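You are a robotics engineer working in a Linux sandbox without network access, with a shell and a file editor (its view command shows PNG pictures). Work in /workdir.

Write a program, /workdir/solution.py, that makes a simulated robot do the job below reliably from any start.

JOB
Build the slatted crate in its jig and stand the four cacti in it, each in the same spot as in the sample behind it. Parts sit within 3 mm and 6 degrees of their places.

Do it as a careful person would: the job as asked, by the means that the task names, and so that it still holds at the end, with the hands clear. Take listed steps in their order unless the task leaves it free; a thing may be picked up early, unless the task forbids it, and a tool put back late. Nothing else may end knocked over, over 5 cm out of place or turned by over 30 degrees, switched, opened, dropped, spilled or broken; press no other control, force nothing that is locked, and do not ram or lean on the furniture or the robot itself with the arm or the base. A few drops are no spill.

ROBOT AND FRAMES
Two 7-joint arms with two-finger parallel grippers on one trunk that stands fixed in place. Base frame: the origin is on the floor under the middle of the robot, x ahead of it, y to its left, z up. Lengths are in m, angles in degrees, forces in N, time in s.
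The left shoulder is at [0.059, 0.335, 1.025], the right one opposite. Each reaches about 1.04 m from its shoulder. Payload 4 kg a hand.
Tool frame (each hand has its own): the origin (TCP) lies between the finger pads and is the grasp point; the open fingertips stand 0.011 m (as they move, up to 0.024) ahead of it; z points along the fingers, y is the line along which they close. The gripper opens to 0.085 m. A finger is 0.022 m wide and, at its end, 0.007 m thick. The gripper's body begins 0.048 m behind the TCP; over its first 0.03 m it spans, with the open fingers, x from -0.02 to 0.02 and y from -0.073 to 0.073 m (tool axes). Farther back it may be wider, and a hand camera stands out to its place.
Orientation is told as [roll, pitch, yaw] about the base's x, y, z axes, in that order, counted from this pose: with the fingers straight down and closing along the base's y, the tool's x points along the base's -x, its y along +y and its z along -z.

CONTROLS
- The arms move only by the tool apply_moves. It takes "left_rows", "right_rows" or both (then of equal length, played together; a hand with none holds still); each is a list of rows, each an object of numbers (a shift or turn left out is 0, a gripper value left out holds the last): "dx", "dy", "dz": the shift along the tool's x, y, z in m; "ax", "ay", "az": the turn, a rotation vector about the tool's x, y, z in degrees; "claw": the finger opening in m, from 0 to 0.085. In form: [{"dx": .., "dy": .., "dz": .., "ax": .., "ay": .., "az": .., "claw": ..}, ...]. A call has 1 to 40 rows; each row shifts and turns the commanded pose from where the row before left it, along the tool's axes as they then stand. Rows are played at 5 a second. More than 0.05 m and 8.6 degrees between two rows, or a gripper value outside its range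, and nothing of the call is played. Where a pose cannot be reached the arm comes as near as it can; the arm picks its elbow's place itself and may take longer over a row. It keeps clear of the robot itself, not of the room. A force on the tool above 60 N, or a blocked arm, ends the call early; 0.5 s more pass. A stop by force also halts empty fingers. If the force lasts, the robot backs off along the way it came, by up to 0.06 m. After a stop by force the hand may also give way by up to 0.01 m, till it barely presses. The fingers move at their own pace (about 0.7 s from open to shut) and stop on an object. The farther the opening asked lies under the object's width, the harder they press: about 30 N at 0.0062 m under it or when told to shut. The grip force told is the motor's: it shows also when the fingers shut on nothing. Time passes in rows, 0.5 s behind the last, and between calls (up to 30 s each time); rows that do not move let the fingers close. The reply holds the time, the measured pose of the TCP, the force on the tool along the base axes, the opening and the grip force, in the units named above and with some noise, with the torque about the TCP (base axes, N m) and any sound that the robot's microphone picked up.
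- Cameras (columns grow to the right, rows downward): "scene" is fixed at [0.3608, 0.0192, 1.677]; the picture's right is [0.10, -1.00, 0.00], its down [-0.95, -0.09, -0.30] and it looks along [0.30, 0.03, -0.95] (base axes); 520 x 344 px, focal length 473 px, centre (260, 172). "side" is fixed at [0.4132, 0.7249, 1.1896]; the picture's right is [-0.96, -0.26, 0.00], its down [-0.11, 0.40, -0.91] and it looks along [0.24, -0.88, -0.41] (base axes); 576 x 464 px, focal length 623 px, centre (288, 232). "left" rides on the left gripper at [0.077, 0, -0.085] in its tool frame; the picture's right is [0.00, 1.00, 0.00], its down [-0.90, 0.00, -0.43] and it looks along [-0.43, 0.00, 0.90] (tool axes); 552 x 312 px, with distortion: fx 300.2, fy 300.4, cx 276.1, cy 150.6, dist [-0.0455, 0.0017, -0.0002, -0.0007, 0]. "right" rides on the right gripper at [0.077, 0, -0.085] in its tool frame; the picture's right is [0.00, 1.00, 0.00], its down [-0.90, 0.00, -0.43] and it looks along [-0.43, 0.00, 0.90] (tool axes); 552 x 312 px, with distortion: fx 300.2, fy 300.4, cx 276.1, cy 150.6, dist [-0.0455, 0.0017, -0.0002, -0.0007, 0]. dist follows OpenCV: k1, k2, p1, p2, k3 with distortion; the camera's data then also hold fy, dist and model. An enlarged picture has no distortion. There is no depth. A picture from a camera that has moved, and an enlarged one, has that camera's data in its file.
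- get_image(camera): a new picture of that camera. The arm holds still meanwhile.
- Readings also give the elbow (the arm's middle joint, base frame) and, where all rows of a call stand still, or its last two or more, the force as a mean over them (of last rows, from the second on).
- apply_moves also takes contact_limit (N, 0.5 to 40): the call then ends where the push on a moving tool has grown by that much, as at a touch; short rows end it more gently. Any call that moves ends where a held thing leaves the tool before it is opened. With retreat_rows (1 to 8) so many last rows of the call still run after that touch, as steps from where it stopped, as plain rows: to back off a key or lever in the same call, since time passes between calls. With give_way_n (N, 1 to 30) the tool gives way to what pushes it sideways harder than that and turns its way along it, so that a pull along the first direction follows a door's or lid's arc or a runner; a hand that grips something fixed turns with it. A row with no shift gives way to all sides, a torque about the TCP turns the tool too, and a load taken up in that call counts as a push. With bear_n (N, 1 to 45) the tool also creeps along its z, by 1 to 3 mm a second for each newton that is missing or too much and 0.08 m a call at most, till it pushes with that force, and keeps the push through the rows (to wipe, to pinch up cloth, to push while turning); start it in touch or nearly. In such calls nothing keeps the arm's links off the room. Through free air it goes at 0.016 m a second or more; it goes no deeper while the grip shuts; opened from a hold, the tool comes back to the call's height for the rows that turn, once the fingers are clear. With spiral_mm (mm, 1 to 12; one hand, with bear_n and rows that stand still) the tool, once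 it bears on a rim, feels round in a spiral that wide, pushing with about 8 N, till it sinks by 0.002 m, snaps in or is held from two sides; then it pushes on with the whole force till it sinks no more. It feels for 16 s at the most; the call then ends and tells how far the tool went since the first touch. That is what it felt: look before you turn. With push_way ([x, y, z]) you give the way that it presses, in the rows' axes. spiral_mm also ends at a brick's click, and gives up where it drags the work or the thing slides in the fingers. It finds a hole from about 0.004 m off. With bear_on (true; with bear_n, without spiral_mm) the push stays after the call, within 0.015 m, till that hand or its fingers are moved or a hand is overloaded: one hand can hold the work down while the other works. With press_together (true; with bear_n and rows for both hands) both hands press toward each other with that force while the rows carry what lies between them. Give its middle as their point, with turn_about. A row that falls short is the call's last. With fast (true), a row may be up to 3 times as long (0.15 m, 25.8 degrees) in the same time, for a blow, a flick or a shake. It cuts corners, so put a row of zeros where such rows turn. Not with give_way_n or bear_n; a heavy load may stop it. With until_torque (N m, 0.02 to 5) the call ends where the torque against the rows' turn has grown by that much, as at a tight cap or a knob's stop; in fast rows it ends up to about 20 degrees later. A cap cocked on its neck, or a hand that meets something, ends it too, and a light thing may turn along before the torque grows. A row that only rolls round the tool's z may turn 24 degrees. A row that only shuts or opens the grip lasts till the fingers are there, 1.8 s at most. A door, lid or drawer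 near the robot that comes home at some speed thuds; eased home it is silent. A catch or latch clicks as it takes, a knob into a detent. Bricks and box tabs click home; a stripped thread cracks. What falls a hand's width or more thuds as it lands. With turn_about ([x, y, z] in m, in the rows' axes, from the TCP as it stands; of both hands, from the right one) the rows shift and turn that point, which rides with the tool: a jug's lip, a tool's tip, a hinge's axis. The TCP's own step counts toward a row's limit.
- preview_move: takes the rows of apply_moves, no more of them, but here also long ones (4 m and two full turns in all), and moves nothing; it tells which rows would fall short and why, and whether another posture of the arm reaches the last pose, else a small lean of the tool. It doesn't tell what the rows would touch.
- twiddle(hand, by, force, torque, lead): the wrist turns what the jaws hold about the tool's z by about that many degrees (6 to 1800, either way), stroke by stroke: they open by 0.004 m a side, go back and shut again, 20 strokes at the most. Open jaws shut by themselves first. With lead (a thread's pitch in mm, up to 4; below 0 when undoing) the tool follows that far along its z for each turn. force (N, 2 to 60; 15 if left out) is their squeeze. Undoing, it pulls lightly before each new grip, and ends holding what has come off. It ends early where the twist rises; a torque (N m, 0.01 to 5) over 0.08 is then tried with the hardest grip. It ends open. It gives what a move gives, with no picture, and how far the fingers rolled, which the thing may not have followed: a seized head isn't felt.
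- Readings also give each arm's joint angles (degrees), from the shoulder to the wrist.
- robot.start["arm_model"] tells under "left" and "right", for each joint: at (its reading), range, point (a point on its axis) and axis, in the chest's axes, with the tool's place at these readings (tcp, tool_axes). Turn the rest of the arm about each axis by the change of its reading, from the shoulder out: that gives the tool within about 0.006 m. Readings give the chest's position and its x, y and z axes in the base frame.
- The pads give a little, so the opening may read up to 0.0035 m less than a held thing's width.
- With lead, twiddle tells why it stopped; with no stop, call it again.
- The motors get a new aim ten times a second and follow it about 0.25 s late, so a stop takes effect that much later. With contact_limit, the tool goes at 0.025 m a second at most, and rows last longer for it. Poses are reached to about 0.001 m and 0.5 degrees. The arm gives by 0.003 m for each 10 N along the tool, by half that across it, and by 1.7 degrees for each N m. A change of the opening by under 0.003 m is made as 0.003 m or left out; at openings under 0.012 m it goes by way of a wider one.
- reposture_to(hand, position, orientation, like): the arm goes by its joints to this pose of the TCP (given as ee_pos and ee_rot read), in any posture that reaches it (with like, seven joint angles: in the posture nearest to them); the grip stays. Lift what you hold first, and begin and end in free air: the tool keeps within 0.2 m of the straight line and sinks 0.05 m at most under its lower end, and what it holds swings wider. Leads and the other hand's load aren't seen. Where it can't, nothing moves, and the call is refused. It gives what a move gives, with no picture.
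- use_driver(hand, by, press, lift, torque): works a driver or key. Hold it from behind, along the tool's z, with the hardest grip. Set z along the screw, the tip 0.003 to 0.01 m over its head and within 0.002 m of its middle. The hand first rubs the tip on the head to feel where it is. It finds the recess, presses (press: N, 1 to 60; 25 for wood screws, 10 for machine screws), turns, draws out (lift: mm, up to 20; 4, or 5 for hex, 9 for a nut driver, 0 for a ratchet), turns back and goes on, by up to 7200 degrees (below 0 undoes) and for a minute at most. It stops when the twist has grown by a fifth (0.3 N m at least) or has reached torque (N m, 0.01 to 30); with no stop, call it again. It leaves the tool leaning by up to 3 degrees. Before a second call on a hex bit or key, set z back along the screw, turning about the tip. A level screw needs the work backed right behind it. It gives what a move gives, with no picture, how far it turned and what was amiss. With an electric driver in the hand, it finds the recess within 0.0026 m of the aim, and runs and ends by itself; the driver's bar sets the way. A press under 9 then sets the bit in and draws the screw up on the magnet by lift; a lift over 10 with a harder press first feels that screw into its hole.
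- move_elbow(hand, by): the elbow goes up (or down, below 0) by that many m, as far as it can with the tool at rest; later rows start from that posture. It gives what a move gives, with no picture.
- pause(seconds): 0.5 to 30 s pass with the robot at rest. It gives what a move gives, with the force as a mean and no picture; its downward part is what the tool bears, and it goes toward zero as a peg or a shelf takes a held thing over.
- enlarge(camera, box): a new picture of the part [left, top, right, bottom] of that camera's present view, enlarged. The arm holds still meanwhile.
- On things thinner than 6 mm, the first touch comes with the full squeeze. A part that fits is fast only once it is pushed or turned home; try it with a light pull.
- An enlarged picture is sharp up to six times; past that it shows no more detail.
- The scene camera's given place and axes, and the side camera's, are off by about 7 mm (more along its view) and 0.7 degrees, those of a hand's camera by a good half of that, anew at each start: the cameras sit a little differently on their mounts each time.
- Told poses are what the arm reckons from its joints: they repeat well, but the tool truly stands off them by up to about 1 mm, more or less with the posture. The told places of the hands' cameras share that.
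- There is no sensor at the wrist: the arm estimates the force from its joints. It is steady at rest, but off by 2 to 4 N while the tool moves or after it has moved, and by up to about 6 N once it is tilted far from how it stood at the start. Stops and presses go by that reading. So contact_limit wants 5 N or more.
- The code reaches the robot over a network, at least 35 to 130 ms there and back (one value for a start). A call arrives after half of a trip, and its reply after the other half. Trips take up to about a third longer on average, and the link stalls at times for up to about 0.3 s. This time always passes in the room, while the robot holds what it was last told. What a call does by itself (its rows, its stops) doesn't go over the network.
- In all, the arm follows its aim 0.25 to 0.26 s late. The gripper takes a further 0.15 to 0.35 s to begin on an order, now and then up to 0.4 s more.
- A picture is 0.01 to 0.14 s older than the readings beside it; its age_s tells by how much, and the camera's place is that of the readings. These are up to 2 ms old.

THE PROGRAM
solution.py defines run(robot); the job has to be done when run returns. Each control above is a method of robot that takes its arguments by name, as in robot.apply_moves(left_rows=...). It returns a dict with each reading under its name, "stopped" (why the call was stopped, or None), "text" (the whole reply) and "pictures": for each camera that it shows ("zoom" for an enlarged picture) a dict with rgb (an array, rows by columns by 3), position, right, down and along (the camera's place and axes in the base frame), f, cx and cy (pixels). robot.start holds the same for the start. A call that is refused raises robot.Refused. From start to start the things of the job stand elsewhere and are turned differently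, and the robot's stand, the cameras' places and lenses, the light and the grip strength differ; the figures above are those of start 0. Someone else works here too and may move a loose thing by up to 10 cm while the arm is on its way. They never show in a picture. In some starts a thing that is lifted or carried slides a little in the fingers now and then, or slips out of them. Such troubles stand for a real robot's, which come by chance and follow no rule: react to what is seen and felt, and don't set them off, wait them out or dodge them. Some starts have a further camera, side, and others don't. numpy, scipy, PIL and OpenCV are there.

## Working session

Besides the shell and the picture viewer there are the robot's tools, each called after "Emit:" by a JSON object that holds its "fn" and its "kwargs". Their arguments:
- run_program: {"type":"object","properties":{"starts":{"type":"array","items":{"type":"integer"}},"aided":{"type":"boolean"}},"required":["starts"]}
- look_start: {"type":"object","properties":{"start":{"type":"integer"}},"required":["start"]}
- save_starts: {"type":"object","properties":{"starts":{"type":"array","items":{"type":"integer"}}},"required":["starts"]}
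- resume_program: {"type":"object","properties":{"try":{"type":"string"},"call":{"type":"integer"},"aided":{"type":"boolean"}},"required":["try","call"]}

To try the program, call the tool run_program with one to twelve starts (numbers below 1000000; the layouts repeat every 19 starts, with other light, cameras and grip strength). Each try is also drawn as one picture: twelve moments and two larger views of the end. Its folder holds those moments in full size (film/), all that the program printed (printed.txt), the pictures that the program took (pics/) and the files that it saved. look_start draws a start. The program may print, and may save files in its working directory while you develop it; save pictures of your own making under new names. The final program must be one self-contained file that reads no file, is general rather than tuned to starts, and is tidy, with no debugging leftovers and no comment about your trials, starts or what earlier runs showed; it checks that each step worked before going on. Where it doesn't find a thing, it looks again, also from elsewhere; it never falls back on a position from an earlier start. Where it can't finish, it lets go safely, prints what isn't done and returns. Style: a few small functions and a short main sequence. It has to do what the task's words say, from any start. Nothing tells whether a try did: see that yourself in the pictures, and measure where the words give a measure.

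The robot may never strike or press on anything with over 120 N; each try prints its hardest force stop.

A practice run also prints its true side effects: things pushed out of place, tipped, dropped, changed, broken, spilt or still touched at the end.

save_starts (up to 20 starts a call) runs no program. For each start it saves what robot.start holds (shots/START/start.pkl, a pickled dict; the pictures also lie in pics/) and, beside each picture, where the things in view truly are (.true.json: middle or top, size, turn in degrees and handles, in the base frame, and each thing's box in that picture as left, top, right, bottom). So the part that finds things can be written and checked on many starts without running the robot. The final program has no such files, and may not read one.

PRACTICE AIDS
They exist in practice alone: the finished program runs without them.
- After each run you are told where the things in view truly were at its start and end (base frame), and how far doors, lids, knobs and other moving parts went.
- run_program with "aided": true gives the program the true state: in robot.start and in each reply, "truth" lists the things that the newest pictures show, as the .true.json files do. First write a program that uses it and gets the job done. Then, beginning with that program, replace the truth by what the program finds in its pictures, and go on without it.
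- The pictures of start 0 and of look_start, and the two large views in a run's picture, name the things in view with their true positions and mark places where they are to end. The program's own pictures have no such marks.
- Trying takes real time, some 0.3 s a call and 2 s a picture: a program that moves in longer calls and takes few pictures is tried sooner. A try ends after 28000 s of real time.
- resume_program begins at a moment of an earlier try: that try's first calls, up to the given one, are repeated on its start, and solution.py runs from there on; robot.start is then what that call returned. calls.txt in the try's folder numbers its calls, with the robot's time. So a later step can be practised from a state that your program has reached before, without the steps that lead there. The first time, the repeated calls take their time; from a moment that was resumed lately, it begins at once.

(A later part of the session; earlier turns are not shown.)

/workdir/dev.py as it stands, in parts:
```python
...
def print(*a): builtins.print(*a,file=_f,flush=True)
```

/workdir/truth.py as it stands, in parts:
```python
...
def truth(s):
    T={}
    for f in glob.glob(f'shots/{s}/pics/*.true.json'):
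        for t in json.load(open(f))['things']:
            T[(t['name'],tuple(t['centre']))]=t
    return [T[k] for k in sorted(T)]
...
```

```bash
cd /workdir; ls; ls src runs; cat src/a_base.py; cat src/t_survey.py
```

```text
dev.py
e1.py
e2.py
e3.py
e4.py
fitdev.py
g1.py
m1.py
m2.py
m3.py
m4.py
m5.py
mont.py
pics
runs
shots
solution.py
src
start0
truth.py
util.py
v
runs:
002_start0
003_start11
004_start11
005_start11
006_start11
007_start4
008_start1
008_start3

src:
a_base.py
t_survey.py
"""Build the slatted crate in its jig, then stand the four cacti in it as in the sample.

Lengths are in mm, angles in degrees, and poses are 4x4 matrices in the base frame.
A hand's pose has its origin at the shut fingertips, z toward the wrist, y along the
line on which the fingers close, and the hand camera on its -x side.
"""
import itertools

import cv2
import numpy as np
from numpy.linalg import inv, norm
from scipy.ndimage import map_coordinates
from scipy.optimize import least_squares
from scipy.spatial.transform import Rotation


class Stuck(Exception):
    """The job cannot be carried on."""


# ---------------------------------------------------------------- geometry

def frames(values):
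    """Poses from rows of x, y, z, roll, pitch, yaw."""
    values = np.asarray(values, float)
    poses = np.tile(np.eye(4), values.shape[:-1] + (1, 1))
    poses[..., :3, :3] = Rotation.from_euler("xyz", values[..., 3:], degrees=True).as_matrix()
    poses[..., :3, 3] = values[..., :3]
    return poses


def frame(x=0, y=0, z=0, roll=0, pitch=0, yaw=0):
    return frames([x, y, z, roll, pitch, yaw])


def angles(pose):
    return Rotation.from_matrix(pose[:3, :3]).as_euler("xyz", degrees=True)


def carry(pose, points):
    """Points given in a frame (or in each of a stack of frames), in the frame's parent."""
    return np.asarray(points, float) @ np.swapaxes(pose[..., :3, :3], -1, -2) + pose[..., None, :3, 3]


def raised(pose, by):
    return frame(z=by) @ pose


def mismatch(pose, goal):
    """Distance and angle between two poses."""
    turn = Rotation.from_matrix(pose[:3, :3].T @ goal[:3, :3]).magnitude()
    return norm(pose[:3, 3] - goal[:3, 3]), np.degrees(turn)


def edges(corners, z, closed=True, step=2.0):
    """Short pieces along the rim of a level face; the bright face lies to their left."""
    corners = np.c_[np.array(corners, float), np.full(len(corners), z)]
    pieces = []
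    for a, b in zip(corners if closed else corners[:-1], np.roll(corners, -1, axis=0)):
        count = max(1, int(norm(b - a) / step))
        middles = a + np.outer((np.arange(count) + 1) / (count + 1), b - a)
        pieces.append(np.stack([middles, middles + 0.1 * (b - a) / norm(b - a)], axis=1))
    return np.concatenate(pieces)


def square(x, y, half_x, half_y):
    return [(x + i * half_x, y + j * half_y) for i, j in ((-1, -1), (1, -1), (1, 1), (-1, 1))]


def circle(x, y, radius):
    return [(x + radius * np.cos(a), y + radius * np.sin(a)) for a in np.arange(20) * np.pi / 10]


def moved(pose, pieces):
    return carry(pose, pieces.reshape(-1, 3)).reshape(pieces.shape)


def lattice(*axes):
    return np.array(list(itertools.product(*axes)), float)


# ---------------------------------------------------------------- the kit

TABLE = 730.0
QUARTERS = [(1, 1), (1, -1), (-1, 1), (-1, -1)]

# The crate's frame lies in the middle of its floor, level with the tops of the two battens.
HOLES = [frame(17.5 * i, 23 * j, -9) for i, j in QUARTERS]
SIDE_SEATS = [frame(-50, 0, 59, yaw=90), frame(50, 0, 59, yaw=-90)]
SLAT_SEATS = [frame(0, y, 9.5 + 19 * level) for level in range(3) for y in (-58, 58)]
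SOCKET_EDGES = np.concatenate([edges(square(41.5 * i, 58 * j, 3.7, 3.7)[::-1], 0, step=1.2) for i, j in QUARTERS])
HOLE_EDGES = np.concatenate([edges(circle(*hole[:2, 3], 11.4)[::-1], -3.1) for hole in HOLES])
FLOOR_EDGES = np.concatenate([SOCKET_EDGES, HOLE_EDGES])

# A side's frame lies over the middle of its top slat, level with the post tops; y points outward.
POST_EDGES = np.concatenate(
    [edges(line, 0, False, 1.0) for x in (-58, 58) for line in (
        [(x - 6, -2), (x - 6, -14.5), (x - 3, -14.5)], [(x + 3, -14.5), (x + 6, -14.5), (x + 6, -2)],
        [(x - 2, -9.9), (x + 2, -9.9)])])
SIDE_EDGES = np.concatenate([POST_EDGES, edges([(-50, -1.5), (50, -1.5)], -4, False, 2.5),
                             edges([(66, -1.5), (66, 1.5), (-66, 1.5), (-66, -1.5)], -4, False, 2.5)])
WALL_EDGES = np.concatenate([moved(seat, SIDE_EDGES) for seat in SIDE_SEATS])

# An end slat's frame lies in its middle, with x along it.
HALF_SLAT = np.concatenate([edges([(-32, -1.5), (32, -1.5)], 8, False, 1.5),
                            edges([(33, -1.3), (38.3, -1.3)], 9.5, False, 1.2),
                            edges([(-38.3, -1.3), (-33, -1.3)], 9.5, False, 1.2),
                            edges([(39.9, -1.2), (39.9, 1.2)], 8, False, 0.3)])
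SLAT_EDGES = np.concatenate([HALF_SLAT, moved(frame(yaw=180), HALF_SLAT)])

# Where the parts stand in their racks, whose frames lie on the table under their middles.
SIDE_SLOTS = [frame(x, 0, 73, yaw=-90) for x in (-17.5, 30.5)]
SLAT_SLOTS = [frame(x, y, 14.5) for y in (-36, 0, 36) for x in (-57, 57)]


# ---------------------------------------------------------------- hands and cameras

TIP, WRIST, REACH = 24.0, 333.5, 731.0
TOOL_AXES = np.diag([-1.0, 1.0, -1.0])


def hand_boxes(opening):
    """The hand's bulk as boxes (low corner, high corner); the first ten are its fingers and palm."""
    gap = opening / 2
    half = [((-11, gap, 0), (11, gap + 12, 36)), ((-14, gap, 36), (14, gap + 22, 42)),
            ((-14, gap, 42), (14, gap + 36, 57)), ((-19, 0, 57), (19, gap + 48, 72)),
            ((-19, 0, 72), (19, 68, 115))]
    other = [((x0, -y1, z0), (x1, -y0, z1)) for (x0, y0, z0), (x1, y1, z1) in half]
    rest = [((-46, -46, 115), (46, 46, 380)), ((30, -17, 102), (56, 17, 142)),
            ((-101, -20, 102), (-40, 20, 140)), ((-85, -47, 148), (0, 47, 195))]
    return np.array(half + other + rest, float)


def ramp(value, low, high):
    return np.clip((value - low) / (high - low), 0, 1)


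class View:
    """One undistorted picture, with its camera's pose, its colour maps and what the hands hide."""

    def __init__(self, picture, mount, hands):
        self.told = np.eye(4)
        axes = np.column_stack([picture[key] for key in ("right", "down", "along")])
        self.told[:3, :3] = Rotation.from_matrix(axes).as_matrix()
        self.told[:3, 3] = 1000 * np.asarray(picture["position"])
        self.pose = self.told @ mount
        self.f, self.centre = picture["f"], np.array([picture["cx"], picture["cy"]]) - 0.5
        self.rgb = np.asarray(picture["rgb"], np.float32)
        self.white = self.rgb.min(axis=2)
        red, green, blue = np.moveaxis(np.log(cv2.GaussianBlur(self.rgb, (0, 0), 0.8) + 6), 2, 0)
        self.colours = {
            "green": ramp(green - np.maximum(red, blue), 0.11, 0.23),
            "red": ramp(red - green, 0.40, 0.60),
            "yellow": ramp(np.minimum(red, green) - blue, 0.65, 0.95),
            "board": ramp(red - blue, 0.30, 0.55),
            "table": ramp(blue - red, 0.05, 0.20),
            "wood": ramp(self.white, 110, 180) * (1 - ramp(blue - red, 0.1, 0.25)),
        }
        self.free = np.ones(self.white.shape, np.uint8)
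        for pose, opening in hands:
            for low, high in hand_boxes(opening)[:10]:
                corners = carry(pose, lattice(*zip(low - 1, high + 1)))
                if carry(inv(self.pose), corners)[:, 2].min() > 5:
                    cv2.fillConvexPoly(self.free, cv2.convexHull(self.pixels(corners).round().astype(np.int32)), 0)

    def pixels(self, points):
        local = (points - self.pose[:3, 3]) @ self.pose[:3, :3]
        return self.centre + self.f * local[..., :2] / np.maximum(local[..., 2:], 1.0)

    def rays(self, pixels):
        return np.c_[(pixels - self.centre) / self.f, np.ones(len(pixels))] @ self.pose[:3, :3].T

    def scale(self, point):
        """Pixels for each mm at that point."""
        return self.f / max(carry(inv(self.pose), [point])[0, 2], 20.0)

    def sees(self, points):
        return read(self.free, self.pixels(points), order=0) > 0


def read(image, pixels, order=1):
    return map_coordinates(image, [pixels[..., 1], pixels[..., 0]], order=order)


class Hand:
    """One arm with its gripper and its camera."""

    def __init__(self, robot, name):
        self.robot, self.name, self.reading = robot, name, robot.start
        self.side = 1 if name == "left" else -1
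        self.other = None
        self.shoulder = 1000 * (np.array(robot.start["chest position"]) + robot.start["arm_model"][name]["point"][1])
        self.mount = np.eye(4)
        self.lens = View(robot.start["pictures"][name], self.mount, [])
        self.camera = inv(self.pose) @ self.lens.told

    @property
    def pose(self):
        position = 1000 * np.array(self.reading[self.name + "_ee_pos"])
        return frame(*position, *self.reading[self.name + "_ee_rot"]) @ frame(z=-TIP)

    @property
    def opening(self):
        return 1000 * self.reading[self.name + "_gripper_width"]

    def turn_of(self, pose):
        """Roll, pitch and yaw, the yaw counted the way round that this wrist can turn."""
        roll, pitch, yaw = angles(pose)
        return np.array([roll, pitch, self.side * ((self.side * yaw + 25) % 360 - 25)])

    def stretch(self, pose):
        return norm(carry(pose, [(0, 0, WRIST)])[0] - self.shoulder)

    def play(self, rows, **limits):
        for first in range(0, len(rows), 40):
            self.reading = self.robot.apply_moves(**{self.name + "_rows": rows[first:first + 40]}, **limits)
            if self.reading["stopped"] or "out of reach" in self.reading["text"]:
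                return False
        return True

    def move(self, goal, step=30.0, opening=None, **limits):
        """Go to a pose, with the wrist on a straight course; False if that was cut short."""
        here = self.pose
        turns = np.array([self.turn_of(here), self.turn_of(goal)])
        wrists = np.array([carry(pose, [(0, 0, WRIST)])[0] for pose in (here, goal)])
        length = max(norm(wrists[1] - wrists[0]), mismatch(here, goal)[0])
        count = int(max(length / step, np.abs(turns[1] - turns[0]).sum() / 7.5)) + 1
        rows, last = [], here @ frame(z=TIP)
        for share in np.arange(1, count + 1) / count:
            blend = np.array([1 - share, share])
            pose = frame(*(blend @ wrists), *(blend @ turns)) @ frame(z=-WRIST)
            pose[2, 3] = blend @ [here[2, 3], goal[2, 3]]
            tool = pose @ frame(z=TIP)
            change = inv(last) @ tool
            shift = TOOL_AXES @ change[:3, 3] / 1000
            turn = TOOL_AXES @ Rotation.from_matrix(change[:3, :3]).as_rotvec(degrees=True)
            rows.append(dict(zip(("dx", "dy", "dz", "ax", "ay", "az"), map(float, [*shift, *turn]))))
            last = tool
        if opening is not None:
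            rows[0]["claw"] = opening / 1000
        return self.play(rows + [{"dx": 0.0}], **limits)

    def grip(self, opening):
        self.play([{"claw": opening / 1000}, {"dx": 0.0}])

    def aiming(self, target, distance, yaw, pitch):
        """The pose from which the camera has the target in the middle of its picture."""
        return frame(*target, pitch=pitch, yaw=yaw) @ frame(*-carry(self.camera, [(0, 0, distance)])[0])

    def look(self, points=None, margin=12.0):
        """A picture, enlarged to the given points with that margin round them."""
        size = np.array(self.lens.white.shape[::-1], float)
        middle, span = size / 2, size
        if points is not None:
            self.lens.pose = self.pose @ self.camera @ self.mount
            pixels = np.clip(self.lens.pixels(points), 0, size)
            low, high = pixels.min(axis=0), pixels.max(axis=0)
            extent = high - low + 2 * margin * self.lens.scale(points.mean(axis=0))
            span = size * np.clip((extent / size).max(), 0.2, 1)
            middle = np.clip((low + high) / 2, span / 2, size - span / 2)
        box = [int(round(v)) for v in (*(middle - span / 2), *(middle + span / 2))]
        picture = self.robot.enlarge(camera=self.name, box=box)["pictures"]["zoom"]
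        return View(picture, self.mount, [(hand.pose, hand.opening) for hand in (self, self.other)])
import pickle
def run(robot):
    L,R=Hand(robot,'left'),Hand(robot,'right');L.other,R.other=R,L
    out={}
    def keep(k,v):
        out[k]=dict(told=v.told,f=v.f,centre=v.centre,rgb=v.rgb.astype('u1'),free=v.free)
    ok=[]
    ok.append(L.move(L.aiming((720,120,750),500,0,-8),opening=13))
    ok.append(R.move(R.aiming((720,-200,750),500,0,-8),opening=13))
    keep('L',L.look());keep('R',R.look())
    y0=1000*[t for t in robot.start['truth'] if 'side' in t['name']][0]['centre'][1]+195
    S=lattice([800,950],[y0-130,y0+130],[790,850])
    keep('Ls',L.look(S));keep('Rs',R.look(S))
    F=frame(678,y0,748);pts=carry(F,FLOOR_EDGES[:,0])
    for h in (R,L):
        h.other.move(frame(450,350*h.other.side,1020))
        for i,(yaw,p,d) in enumerate(((0,-12,290),(90,10,250),(180,25,250),(270,0,270))):
            g=h.aiming(F[:3,3],d,yaw*h.side,p)
            ok.append((round(h.stretch(g)),round(g[2,3]),h.move(g)));keep(h.name+str(i),h.look(pts,20))
    print(ok)
    out['truth']=robot.start['truth']
    pickle.dump(out,open('survey.pkl','wb'))
```

```bash
cd /workdir; cat truth.py util.py mont.py; cat fitdev.py; ls runs/008_start1 runs/008_start1/pics; cat runs/008_start1/log.txt; cat shots/0/pics/*scene*.true.json | head -150
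```

```text
import json,glob,pickle
def truth(s):
    T={}
    for f in glob.glob(f'shots/{s}/pics/*.true.json'):
        for t in json.load(open(f))['things']:
            T[(t['name'],tuple(t['centre']))]=t
    return [T[k] for k in sorted(T)]
if __name__=='__main__':
    for s in range(19):
        d=pickle.load(open(f'shots/{s}/start.pkl','rb'))
        print('---',s,d['chest position'],d['chest axes'][0],list(d['pictures']),d['left_ee_pos'],d['right_ee_pos'])
        for t in truth(s):
            print('  ',t['name'],t['centre'],t['size'],t['yaw'],t['foot_top_z'],{k:v for k,v in t.items() if k not in('name','centre','size','yaw','foot_top_z','box','tilt')} or '')
import numpy as np, json, pickle, cv2
from PIL import Image
def load(path):
    d=json.load(open(path.replace('.png','.json')))
    for k in('position','right','down','along','dist'):
        if k in d: d[k]=np.array(d[k],float)
    d['rgb']=np.array(Image.open(path).convert('RGB'))
    return d
def proj(pic,P):
    d=np.atleast_2d(P)-pic['position']
    x=d@pic['right']/(d@pic['along']);y=d@pic['down']/(d@pic['along'])
    if 'dist' in pic:
        k1,k2,p1,p2,k3=pic['dist'];r=x*x+y*y;s=1+k1*r+k2*r*r+k3*r**3
        x,y=x*s+2*p1*x*y+p2*(r+2*x*x),y*s+p1*(r+2*y*y)+2*p2*x*y
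    return np.c_[pic['cx']+pic['f']*x,pic['cy']+pic.get('fy',pic['f'])*y]
def ray(pic,uv):
    uv=np.atleast_2d(uv).astype(float)
    K=np.array([[pic['f'],0,pic['cx']],[0,pic.get('fy',pic['f']),pic['cy']],[0,0,1]])
    n=cv2.undistortPoints(uv[:,None],K,pic.get('dist',np.zeros(5)))[:,0]
    return n[:,:1]*pic['right']+n[:,1:]*pic['down']+pic['along']
def onz(pic,uv,z):
    r=ray(pic,uv);return pic['position']+r*((z-pic['position'][2])/r[:,2])[:,None]
import sys
from PIL import Image
def mont(files,out,cols=2,scale=1):
    ims=[Image.open(f).convert('RGB') if isinstance(f,str) else Image.fromarray(f) for f in files]
    if scale!=1: ims=[i.resize((int(i.width*scale),int(i.height*scale)),Image.LANCZOS) for i in ims]
    w=max(i.width for i in ims);h=max(i.height for i in ims)
    W=Image.new('RGB',(w*cols,h*((len(ims)+cols-1)//cols)))
    for k,im in enumerate(ims): W.paste(im,((k%cols)*w,(k//cols)*h))
    W.save(out);print(W.size,[i.size for i in ims][:6])
if __name__=='__main__':
    mont(sys.argv[4:],sys.argv[1],int(sys.argv[2]),float(sys.argv[3]))
from util import *
from scipy.spatial.transform import Rotation as Rot
from scipy.optimize import least_squares
from scipy.ndimage import map_coordinates, gaussian_filter
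import glob
def corr(pic,c):
    A=np.c_[pic['right'],pic['down'],pic['along']];U,_,V=np.linalg.svd(A);A=U@V
    B=A@Rot.from_rotvec(c[3:6]).as_matrix()
    return {**pic,'position':pic['position']+A@c[:3],'right':B[:,0],'down':B[:,1],'along':B[:,2]}
def seg(a,b,out,n=6,m=0.15):
    a,b=np.array(a,float),np.array(b,float);t=np.linspace(m,1-m,n)[:,None]
    return np.c_[a+(b-a)*t,np.tile((b-a)/np.linalg.norm(b-a),(n,1)),np.tile(out,(n,1))]
def rect(x0,x1,y0,y1,z,s=1,n=6):
    return np.r_[seg([x0,y0,z],[x1,y0,z],[0,-s,0],n),seg([x0,y1,z],[x1,y1,z],[0,s,0],n),seg([x0,y0,z],[x0,y1,z],[-s,0,0],n),seg([x1,y0,z],[x1,y1,z],[s,0,0],n)]
def circ(x,y,z,r,s=1,n=24):
    a=np.arange(n)*2*np.pi/n;c,d=np.cos(a),np.sin(a);o=0*a
    return np.c_[x+r*c,y+r*d,z+o,-d,c,o,s*c,s*d,o]
def place(E,p):
    R=Rot.from_rotvec(p[3:6]).as_matrix();return np.c_[E[:,:3]@R.T+p[:3],E[:,3:6]@R.T,E[:,6:]@R.T]
def match(pic,E,rng):
    if 'g' not in pic: pic['g']=gaussian_filter(pic['rgb'].astype(float).mean(2),0.8)
    uv=proj(pic,E[:,:3]);t=proj(pic,E[:,:3]+1e-4*E[:,3:6])-uv;o=proj(pic,E[:,:3]+1e-4*E[:,6:])-uv
    n=np.c_[t[:,1],-t[:,0]]/np.linalg.norm(t,axis=1)[:,None];n*=np.sign((n*o).sum(1))[:,None]
    sc=pic['f']/((E[:,:3]-pic['position'])@pic['along'])
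    r=max(2,rng*np.median(sc));s=np.arange(-r,r+.01,0.25)
    q=uv[:,None]+s[None,:,None]*n[:,None]
    I=map_coordinates(pic['g'],[q[...,1]-.5,q[...,0]-.5],order=3,mode='nearest')
    G=-np.gradient(I,axis=1)*4;k=np.clip(G.argmax(1),1,len(s)-2);i=np.arange(len(k))
    a,b,c=G[i,k-1],G[i,k],G[i,k+1];d=s[k]+0.25*np.clip(0.5*(a-c)/(a-2*b+c-1e-9),-1,1)
    h,w=pic['g'].shape
    ok=(b>3)&(uv[:,0]>3)&(uv[:,0]<w-3)&(uv[:,1]>3)&(uv[:,1]<h-3)&(k>1)&(k<len(s)-2)
    return uv+d[:,None]*n,n,ok/sc
def fit(pics,model,x0,rngs,prior=None):
    x=np.array(x0,float)
    for rg in rngs:
        M=[]
        for k,p in enumerate(pics):
            c,E=model(x,k);q=corr(p,c);M.append(match(q,E,rg));p['g']=q['g']
        def res(x):
            o=[]
            for k,p in enumerate(pics):
                c,E=model(x,k);uv,n,w=M[k];o.append(((proj(corr(p,c),E[:,:3])-uv)*n).sum(1)*w*1000)
            if prior: o.append(prior(x))
            return np.concatenate(o)
        r=least_squares(res,x,loss='cauchy',f_scale=max(rg*250,0.15),x_scale=1e-3);x=r.x
    f=r.fun[r.fun!=0];print('n',len(f),'mad mm %.3f'%np.median(abs(f)))
    return x
def draw(pic,E,k=1):
    im=cv2.resize(pic['rgb'],None,fx=k,fy=k,interpolation=cv2.INTER_CUBIC)
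    for u,v in proj(pic,E[:,:3])*k:
        if abs(u)<1e4 and abs(v)<1e4: cv2.circle(im,(int(u),int(v)),1,(255,0,0),-1)
    return im
runs/008_start1:
calls.txt
film
film.png
pics
printed.txt
solution.py
survey.pkl

runs/008_start1/pics:
000_left.json
000_left.png
000_right.json
000_right.png
000_scene.json
000_scene.png
000_side.json
000_side.png
003_zoom.json
003_zoom.png
004_zoom.json
004_zoom.png
005_zoom.json
005_zoom.png
006_zoom.json
006_zoom.png
010_zoom.json
010_zoom.png
013_zoom.json
013_zoom.png
015_zoom.json
015_zoom.png
018_zoom.json
018_zoom.png
022_zoom.json
022_zoom.png
025_zoom.json
025_zoom.png
027_zoom.json
027_zoom.png
030_zoom.json
030_zoom.png
{"time_s": 0.0, "things": [{"name": "slatted crate side", "centre": [0.726, -0.185, 0.769], "size": [0.132, 0.016, 0.068], "yaw": -90.0, "tilt": 0, "foot_top_z": [0.735, 0.803], "box": [337, 137, 408, 159]}, {"name": "slatted crate side", "centre": [0.774, -0.185, 0.769], "size": [0.132, 0.016, 0.068], "yaw": -90.0, "tilt": 0, "foot_top_z": [0.735, 0.803], "box": [338, 115, 408, 138]}, {"name": "eared end slat", "centre": [0.626, 0.231, 0.744], "size": [0.003, 0.08, 0.019], "yaw": -90.0, "tilt": 0, "foot_top_z": [0.735, 0.754], "box": [163, 159, 171, 193]}, {"name": "eared end slat", "centre": [0.626, 0.195, 0.744], "size": [0.003, 0.08, 0.019], "yaw": -90.0, "tilt": 0, "foot_top_z": [0.735, 0.754], "box": [181, 161, 188, 194]}, {"name": "eared end slat", "centre": [0.626, 0.159, 0.744], "size": [0.003, 0.08, 0.019], "yaw": -90.0, "tilt": 0, "foot_top_z": [0.735, 0.754], "box": [197, 163, 205, 202]}, {"name": "eared end slat", "centre": [0.74, 0.231, 0.744], "size": [0.003, 0.08, 0.019], "yaw": -90.0, "tilt": 0, "foot_top_z": [0.735, 0.754], "box": [171, 110, 179, 147]}, {"name": "eared end slat", "centre": [0.74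, 0.195, 0.744], "size": [0.003, 0.08, 0.019], "yaw": -90.0, "tilt": 0, "foot_top_z": [0.735, 0.754], "box": [188, 111, 195, 148]}, {"name": "eared end slat", "centre": [0.74, 0.159, 0.744], "size": [0.003, 0.08, 0.019], "yaw": -90.0, "tilt": 0, "foot_top_z": [0.735, 0.754], "box": [205, 113, 212, 150]}, {"name": "big potted barrel cactus", "centre": [0.558, -0.084, 0.76], "size": [0.027, 0.027, 0.06], "yaw": -106.0, "tilt": 0, "foot_top_z": [0.73, 0.789], "box": [309, 216, 325, 232]}, {"name": "big potted cluster cactus", "centre": [0.678, -0.165, 0.77], "size": [0.027, 0.027, 0.08], "yaw": 129.0, "tilt": 0, "foot_top_z": [0.73, 0.809], "box": [352, 161, 368, 180]}, {"name": "big potted saguaro cactus", "centre": [0.88, -0.152, 0.777], "size": [0.031, 0.027, 0.094], "yaw": -108.0, "tilt": 0, "foot_top_z": [0.73, 0.823], "box": [350, 67, 368, 93]}, {"name": "big potted column cactus", "centre": [0.685, -0.226, 0.772], "size": [0.027, 0.027, 0.084], "yaw": 46.0, "tilt": 0, "foot_top_z": [0.73, 0.813], "box": [381, 160, 400, 179]}, {"name": "dresser shelf", "centre": [0.601, 0.385, 0.748], "size": [0.121, 0.024, 0.011], "yaw": -90.0, "tilt": 0, "foot_top_z": [0.743, 0.754]}, {"name": "dresser cornice", "centre": [0.537, 0.4, 0.739], "size": [0.14, 0.034, 0.019], "yaw": -90.0, "tilt": 0, "foot_top_z": [0.73, 0.749], "box": [40, 201, 87, 220]}, {"name": "dresser shelf", "centre": [0.659, 0.385, 0.748], "size": [0.121, 0.024, 0.011], "yaw": -90.0, "tilt": 0, "foot_top_z": [0.743, 0.754]}, {"name": "crate floor", "centre": [0.678, 0.01, 0.742], "size": [0.132, 0.104, 0.012], "yaw": -90.0, "tilt": 0, "foot_top_z": [0.736, 0.748], "box": [241, 140, 308, 193]}]}cat: runs/008_start1/log.txt: No such file or directory
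```

```bash
cd /workdir; cat runs/008_start1/printed.txt; python3 mont.py v/a.png 2 1 runs/008_start1/pics/00[3-6]_zoom.png;  python3 mont.py v/b.png 3 0.7 runs/008_start1/pics/0[123]?_zoom.png
```

```text
[True, True, (565, 888, True), (674, 869, True), (539, 868, True), (682, 884, True), (663, 889, True), (745, 870, False), (640, 868, True), (755, 885, False)]
(1104, 630) [(552, 315), (552, 315), (552, 315), (552, 315)]
(1158, 660) [(386, 220), (386, 220), (386, 220), (386, 220), (386, 220), (386, 220)]
```

View /workdir/v/a.png

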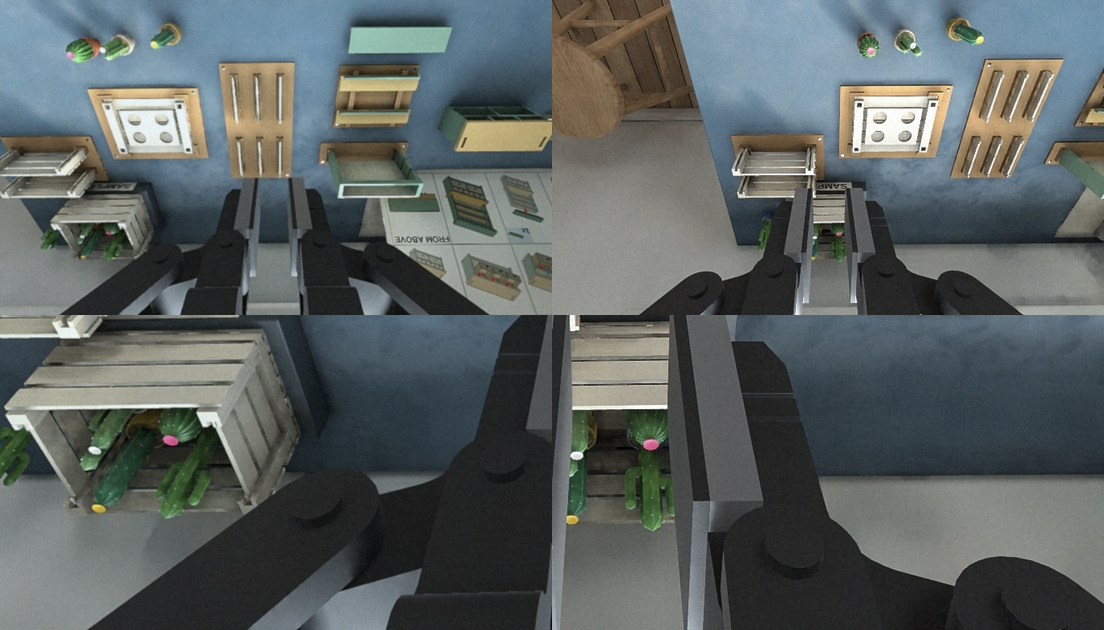

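View /workdir/v/b.png

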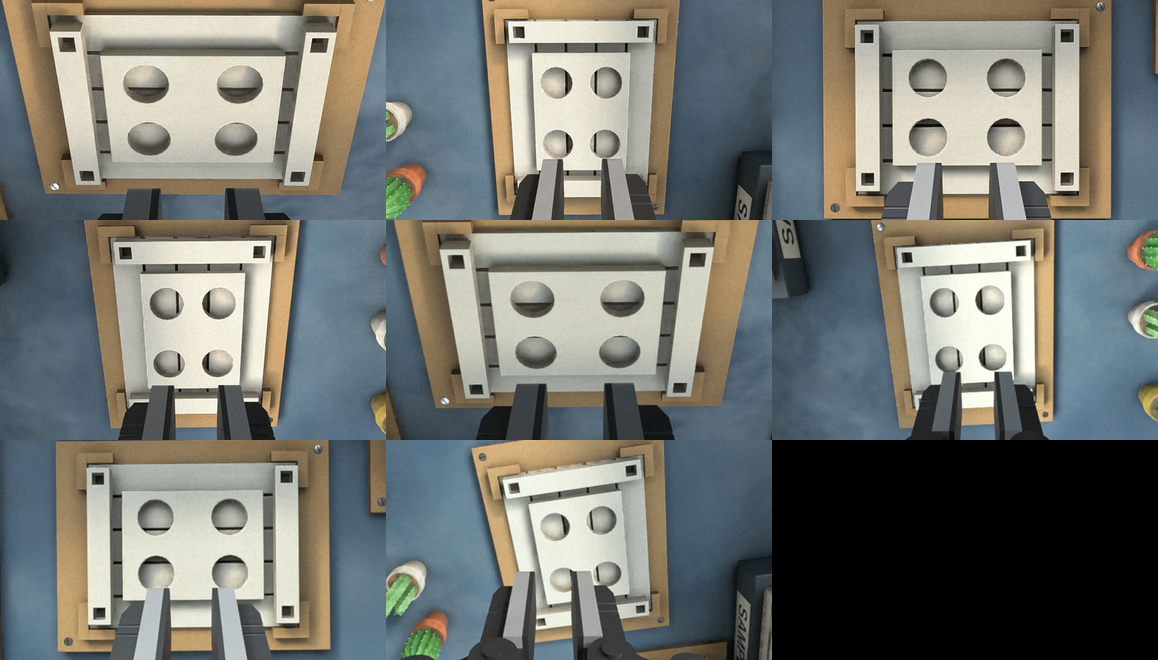

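```bash
cd /workdir; python3 mont.py v/a.png 2 1.3 start0/pics/000_scene.png start0/pics/000_side.png start0/pics/000_left.png start0/pics/000_right.png; python3 - <<'E'
from truth import *
for s in range(19):
    T=truth(s)
    y0=[t for t in T if 'side' in t['name']][0]['centre'][1]+.195
    print(s,round(y0*1000),[(t['name'].split()[2][:3],round(t['centre'][0]*1000),round((t['centre'][1]-y0)*1000),int(t['yaw'])) for t in T if 'cactus' in t['name']])
E
```

```text
(1496, 1206) [(676, 447), (748, 603), (717, 405), (717, 405)]
0 10 [('bar', 558, -94, -106), ('clu', 678, -175, 129), ('col', 685, -236, 46), ('sag', 880, -162, -108)]
1 -90 [('bar', 543, -54, -61), ('clu', 539, -3, -15), ('col', 525, 68, 58), ('sag', 892, -230, -150)]
2 10 [('bar', 522, -82, -165), ('clu', 744, 115, -147), ('col', 623, -237, 62), ('sag', 869, -130, -65)]
3 60 [('bar', 529, -207, -141), ('clu', 644, -109, -152), ('col', 521, 102, -138), ('sag', 528, -28, -56)]
4 -40 [('bar', 639, -211, -42), ('clu', 559, -221, 113), ('col', 914, -122, -148), ('sag', 588, -129, -29)]
5 60 [('bar', 599, -96, -99), ('clu', 542, -282, -105), ('col', 611, 114, 138), ('sag', 536, -222, -160)]
6 -40 [('bar', 761, -47, -64), ('clu', 625, -210, 29), ('col', 567, 23, -119), ('sag', 507, -181, 47)]
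7 -40 [('bar', 529, -52, 3), ('clu', 653, -135, -149), ('col', 566, 72, -39), ('sag', 519, 10, -167)]
8 10 [('bar', 635, -141, -179), ('clu', 617, 116, -68), ('col', 572, -202, 77), ('sag', 533, -1, 163)]
9 -40 [('bar', 584, -265, -123), ('clu', 571, -146, -105), ('col', 547, 57, -18), ('sag', 814, -235, -178)]
10 10 [('bar', 575, -76, 19), ('clu', 818, -248, 112), ('col', 549, 28, 141), ('sag', 654, -162, 90)]
11 -40 [('bar', 578, -274, 58), ('clu', 860, -218, -117), ('col', 584, -211, -154), ('sag', 596, -144, 79)]
12 10 [('bar', 528, 68, 15), ('clu', 812, -250, 93), ('col', 552, -112, 99), ('sag', 684, -227, -132)]
13 60 [('bar', 578, -116, -24), ('clu', 629, -265, 1), ('col', 758, -306, -147), ('sag', 818, -184, -106)]
14 10 [('bar', 683, -209, -130), ('clu', 687, -118, 166), ('col', 555, 85, 87), ('sag', 765, -83, -170)]
15 10 [('bar', 928, -169, -101), ('clu', 513, 66, -86), ('col', 749, -300, 38), ('sag', 623, -150, 108)]
16 60 [('bar', 577, 51, 159), ('clu', 597, -66, -15), ('col', 624, -183, -45), ('sag', 582, -270, 175)]
17 10 [('bar', 522, 100, -137), ('clu', 553, 37, 49), ('col', 752, 114, -172), ('sag', 526, -261, 61)]
18 10 [('bar', 592, -12, 48), ('clu', 536, 56, -167), ('col', 679, -169, 120), ('sag', 564, -243, 81)]
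```

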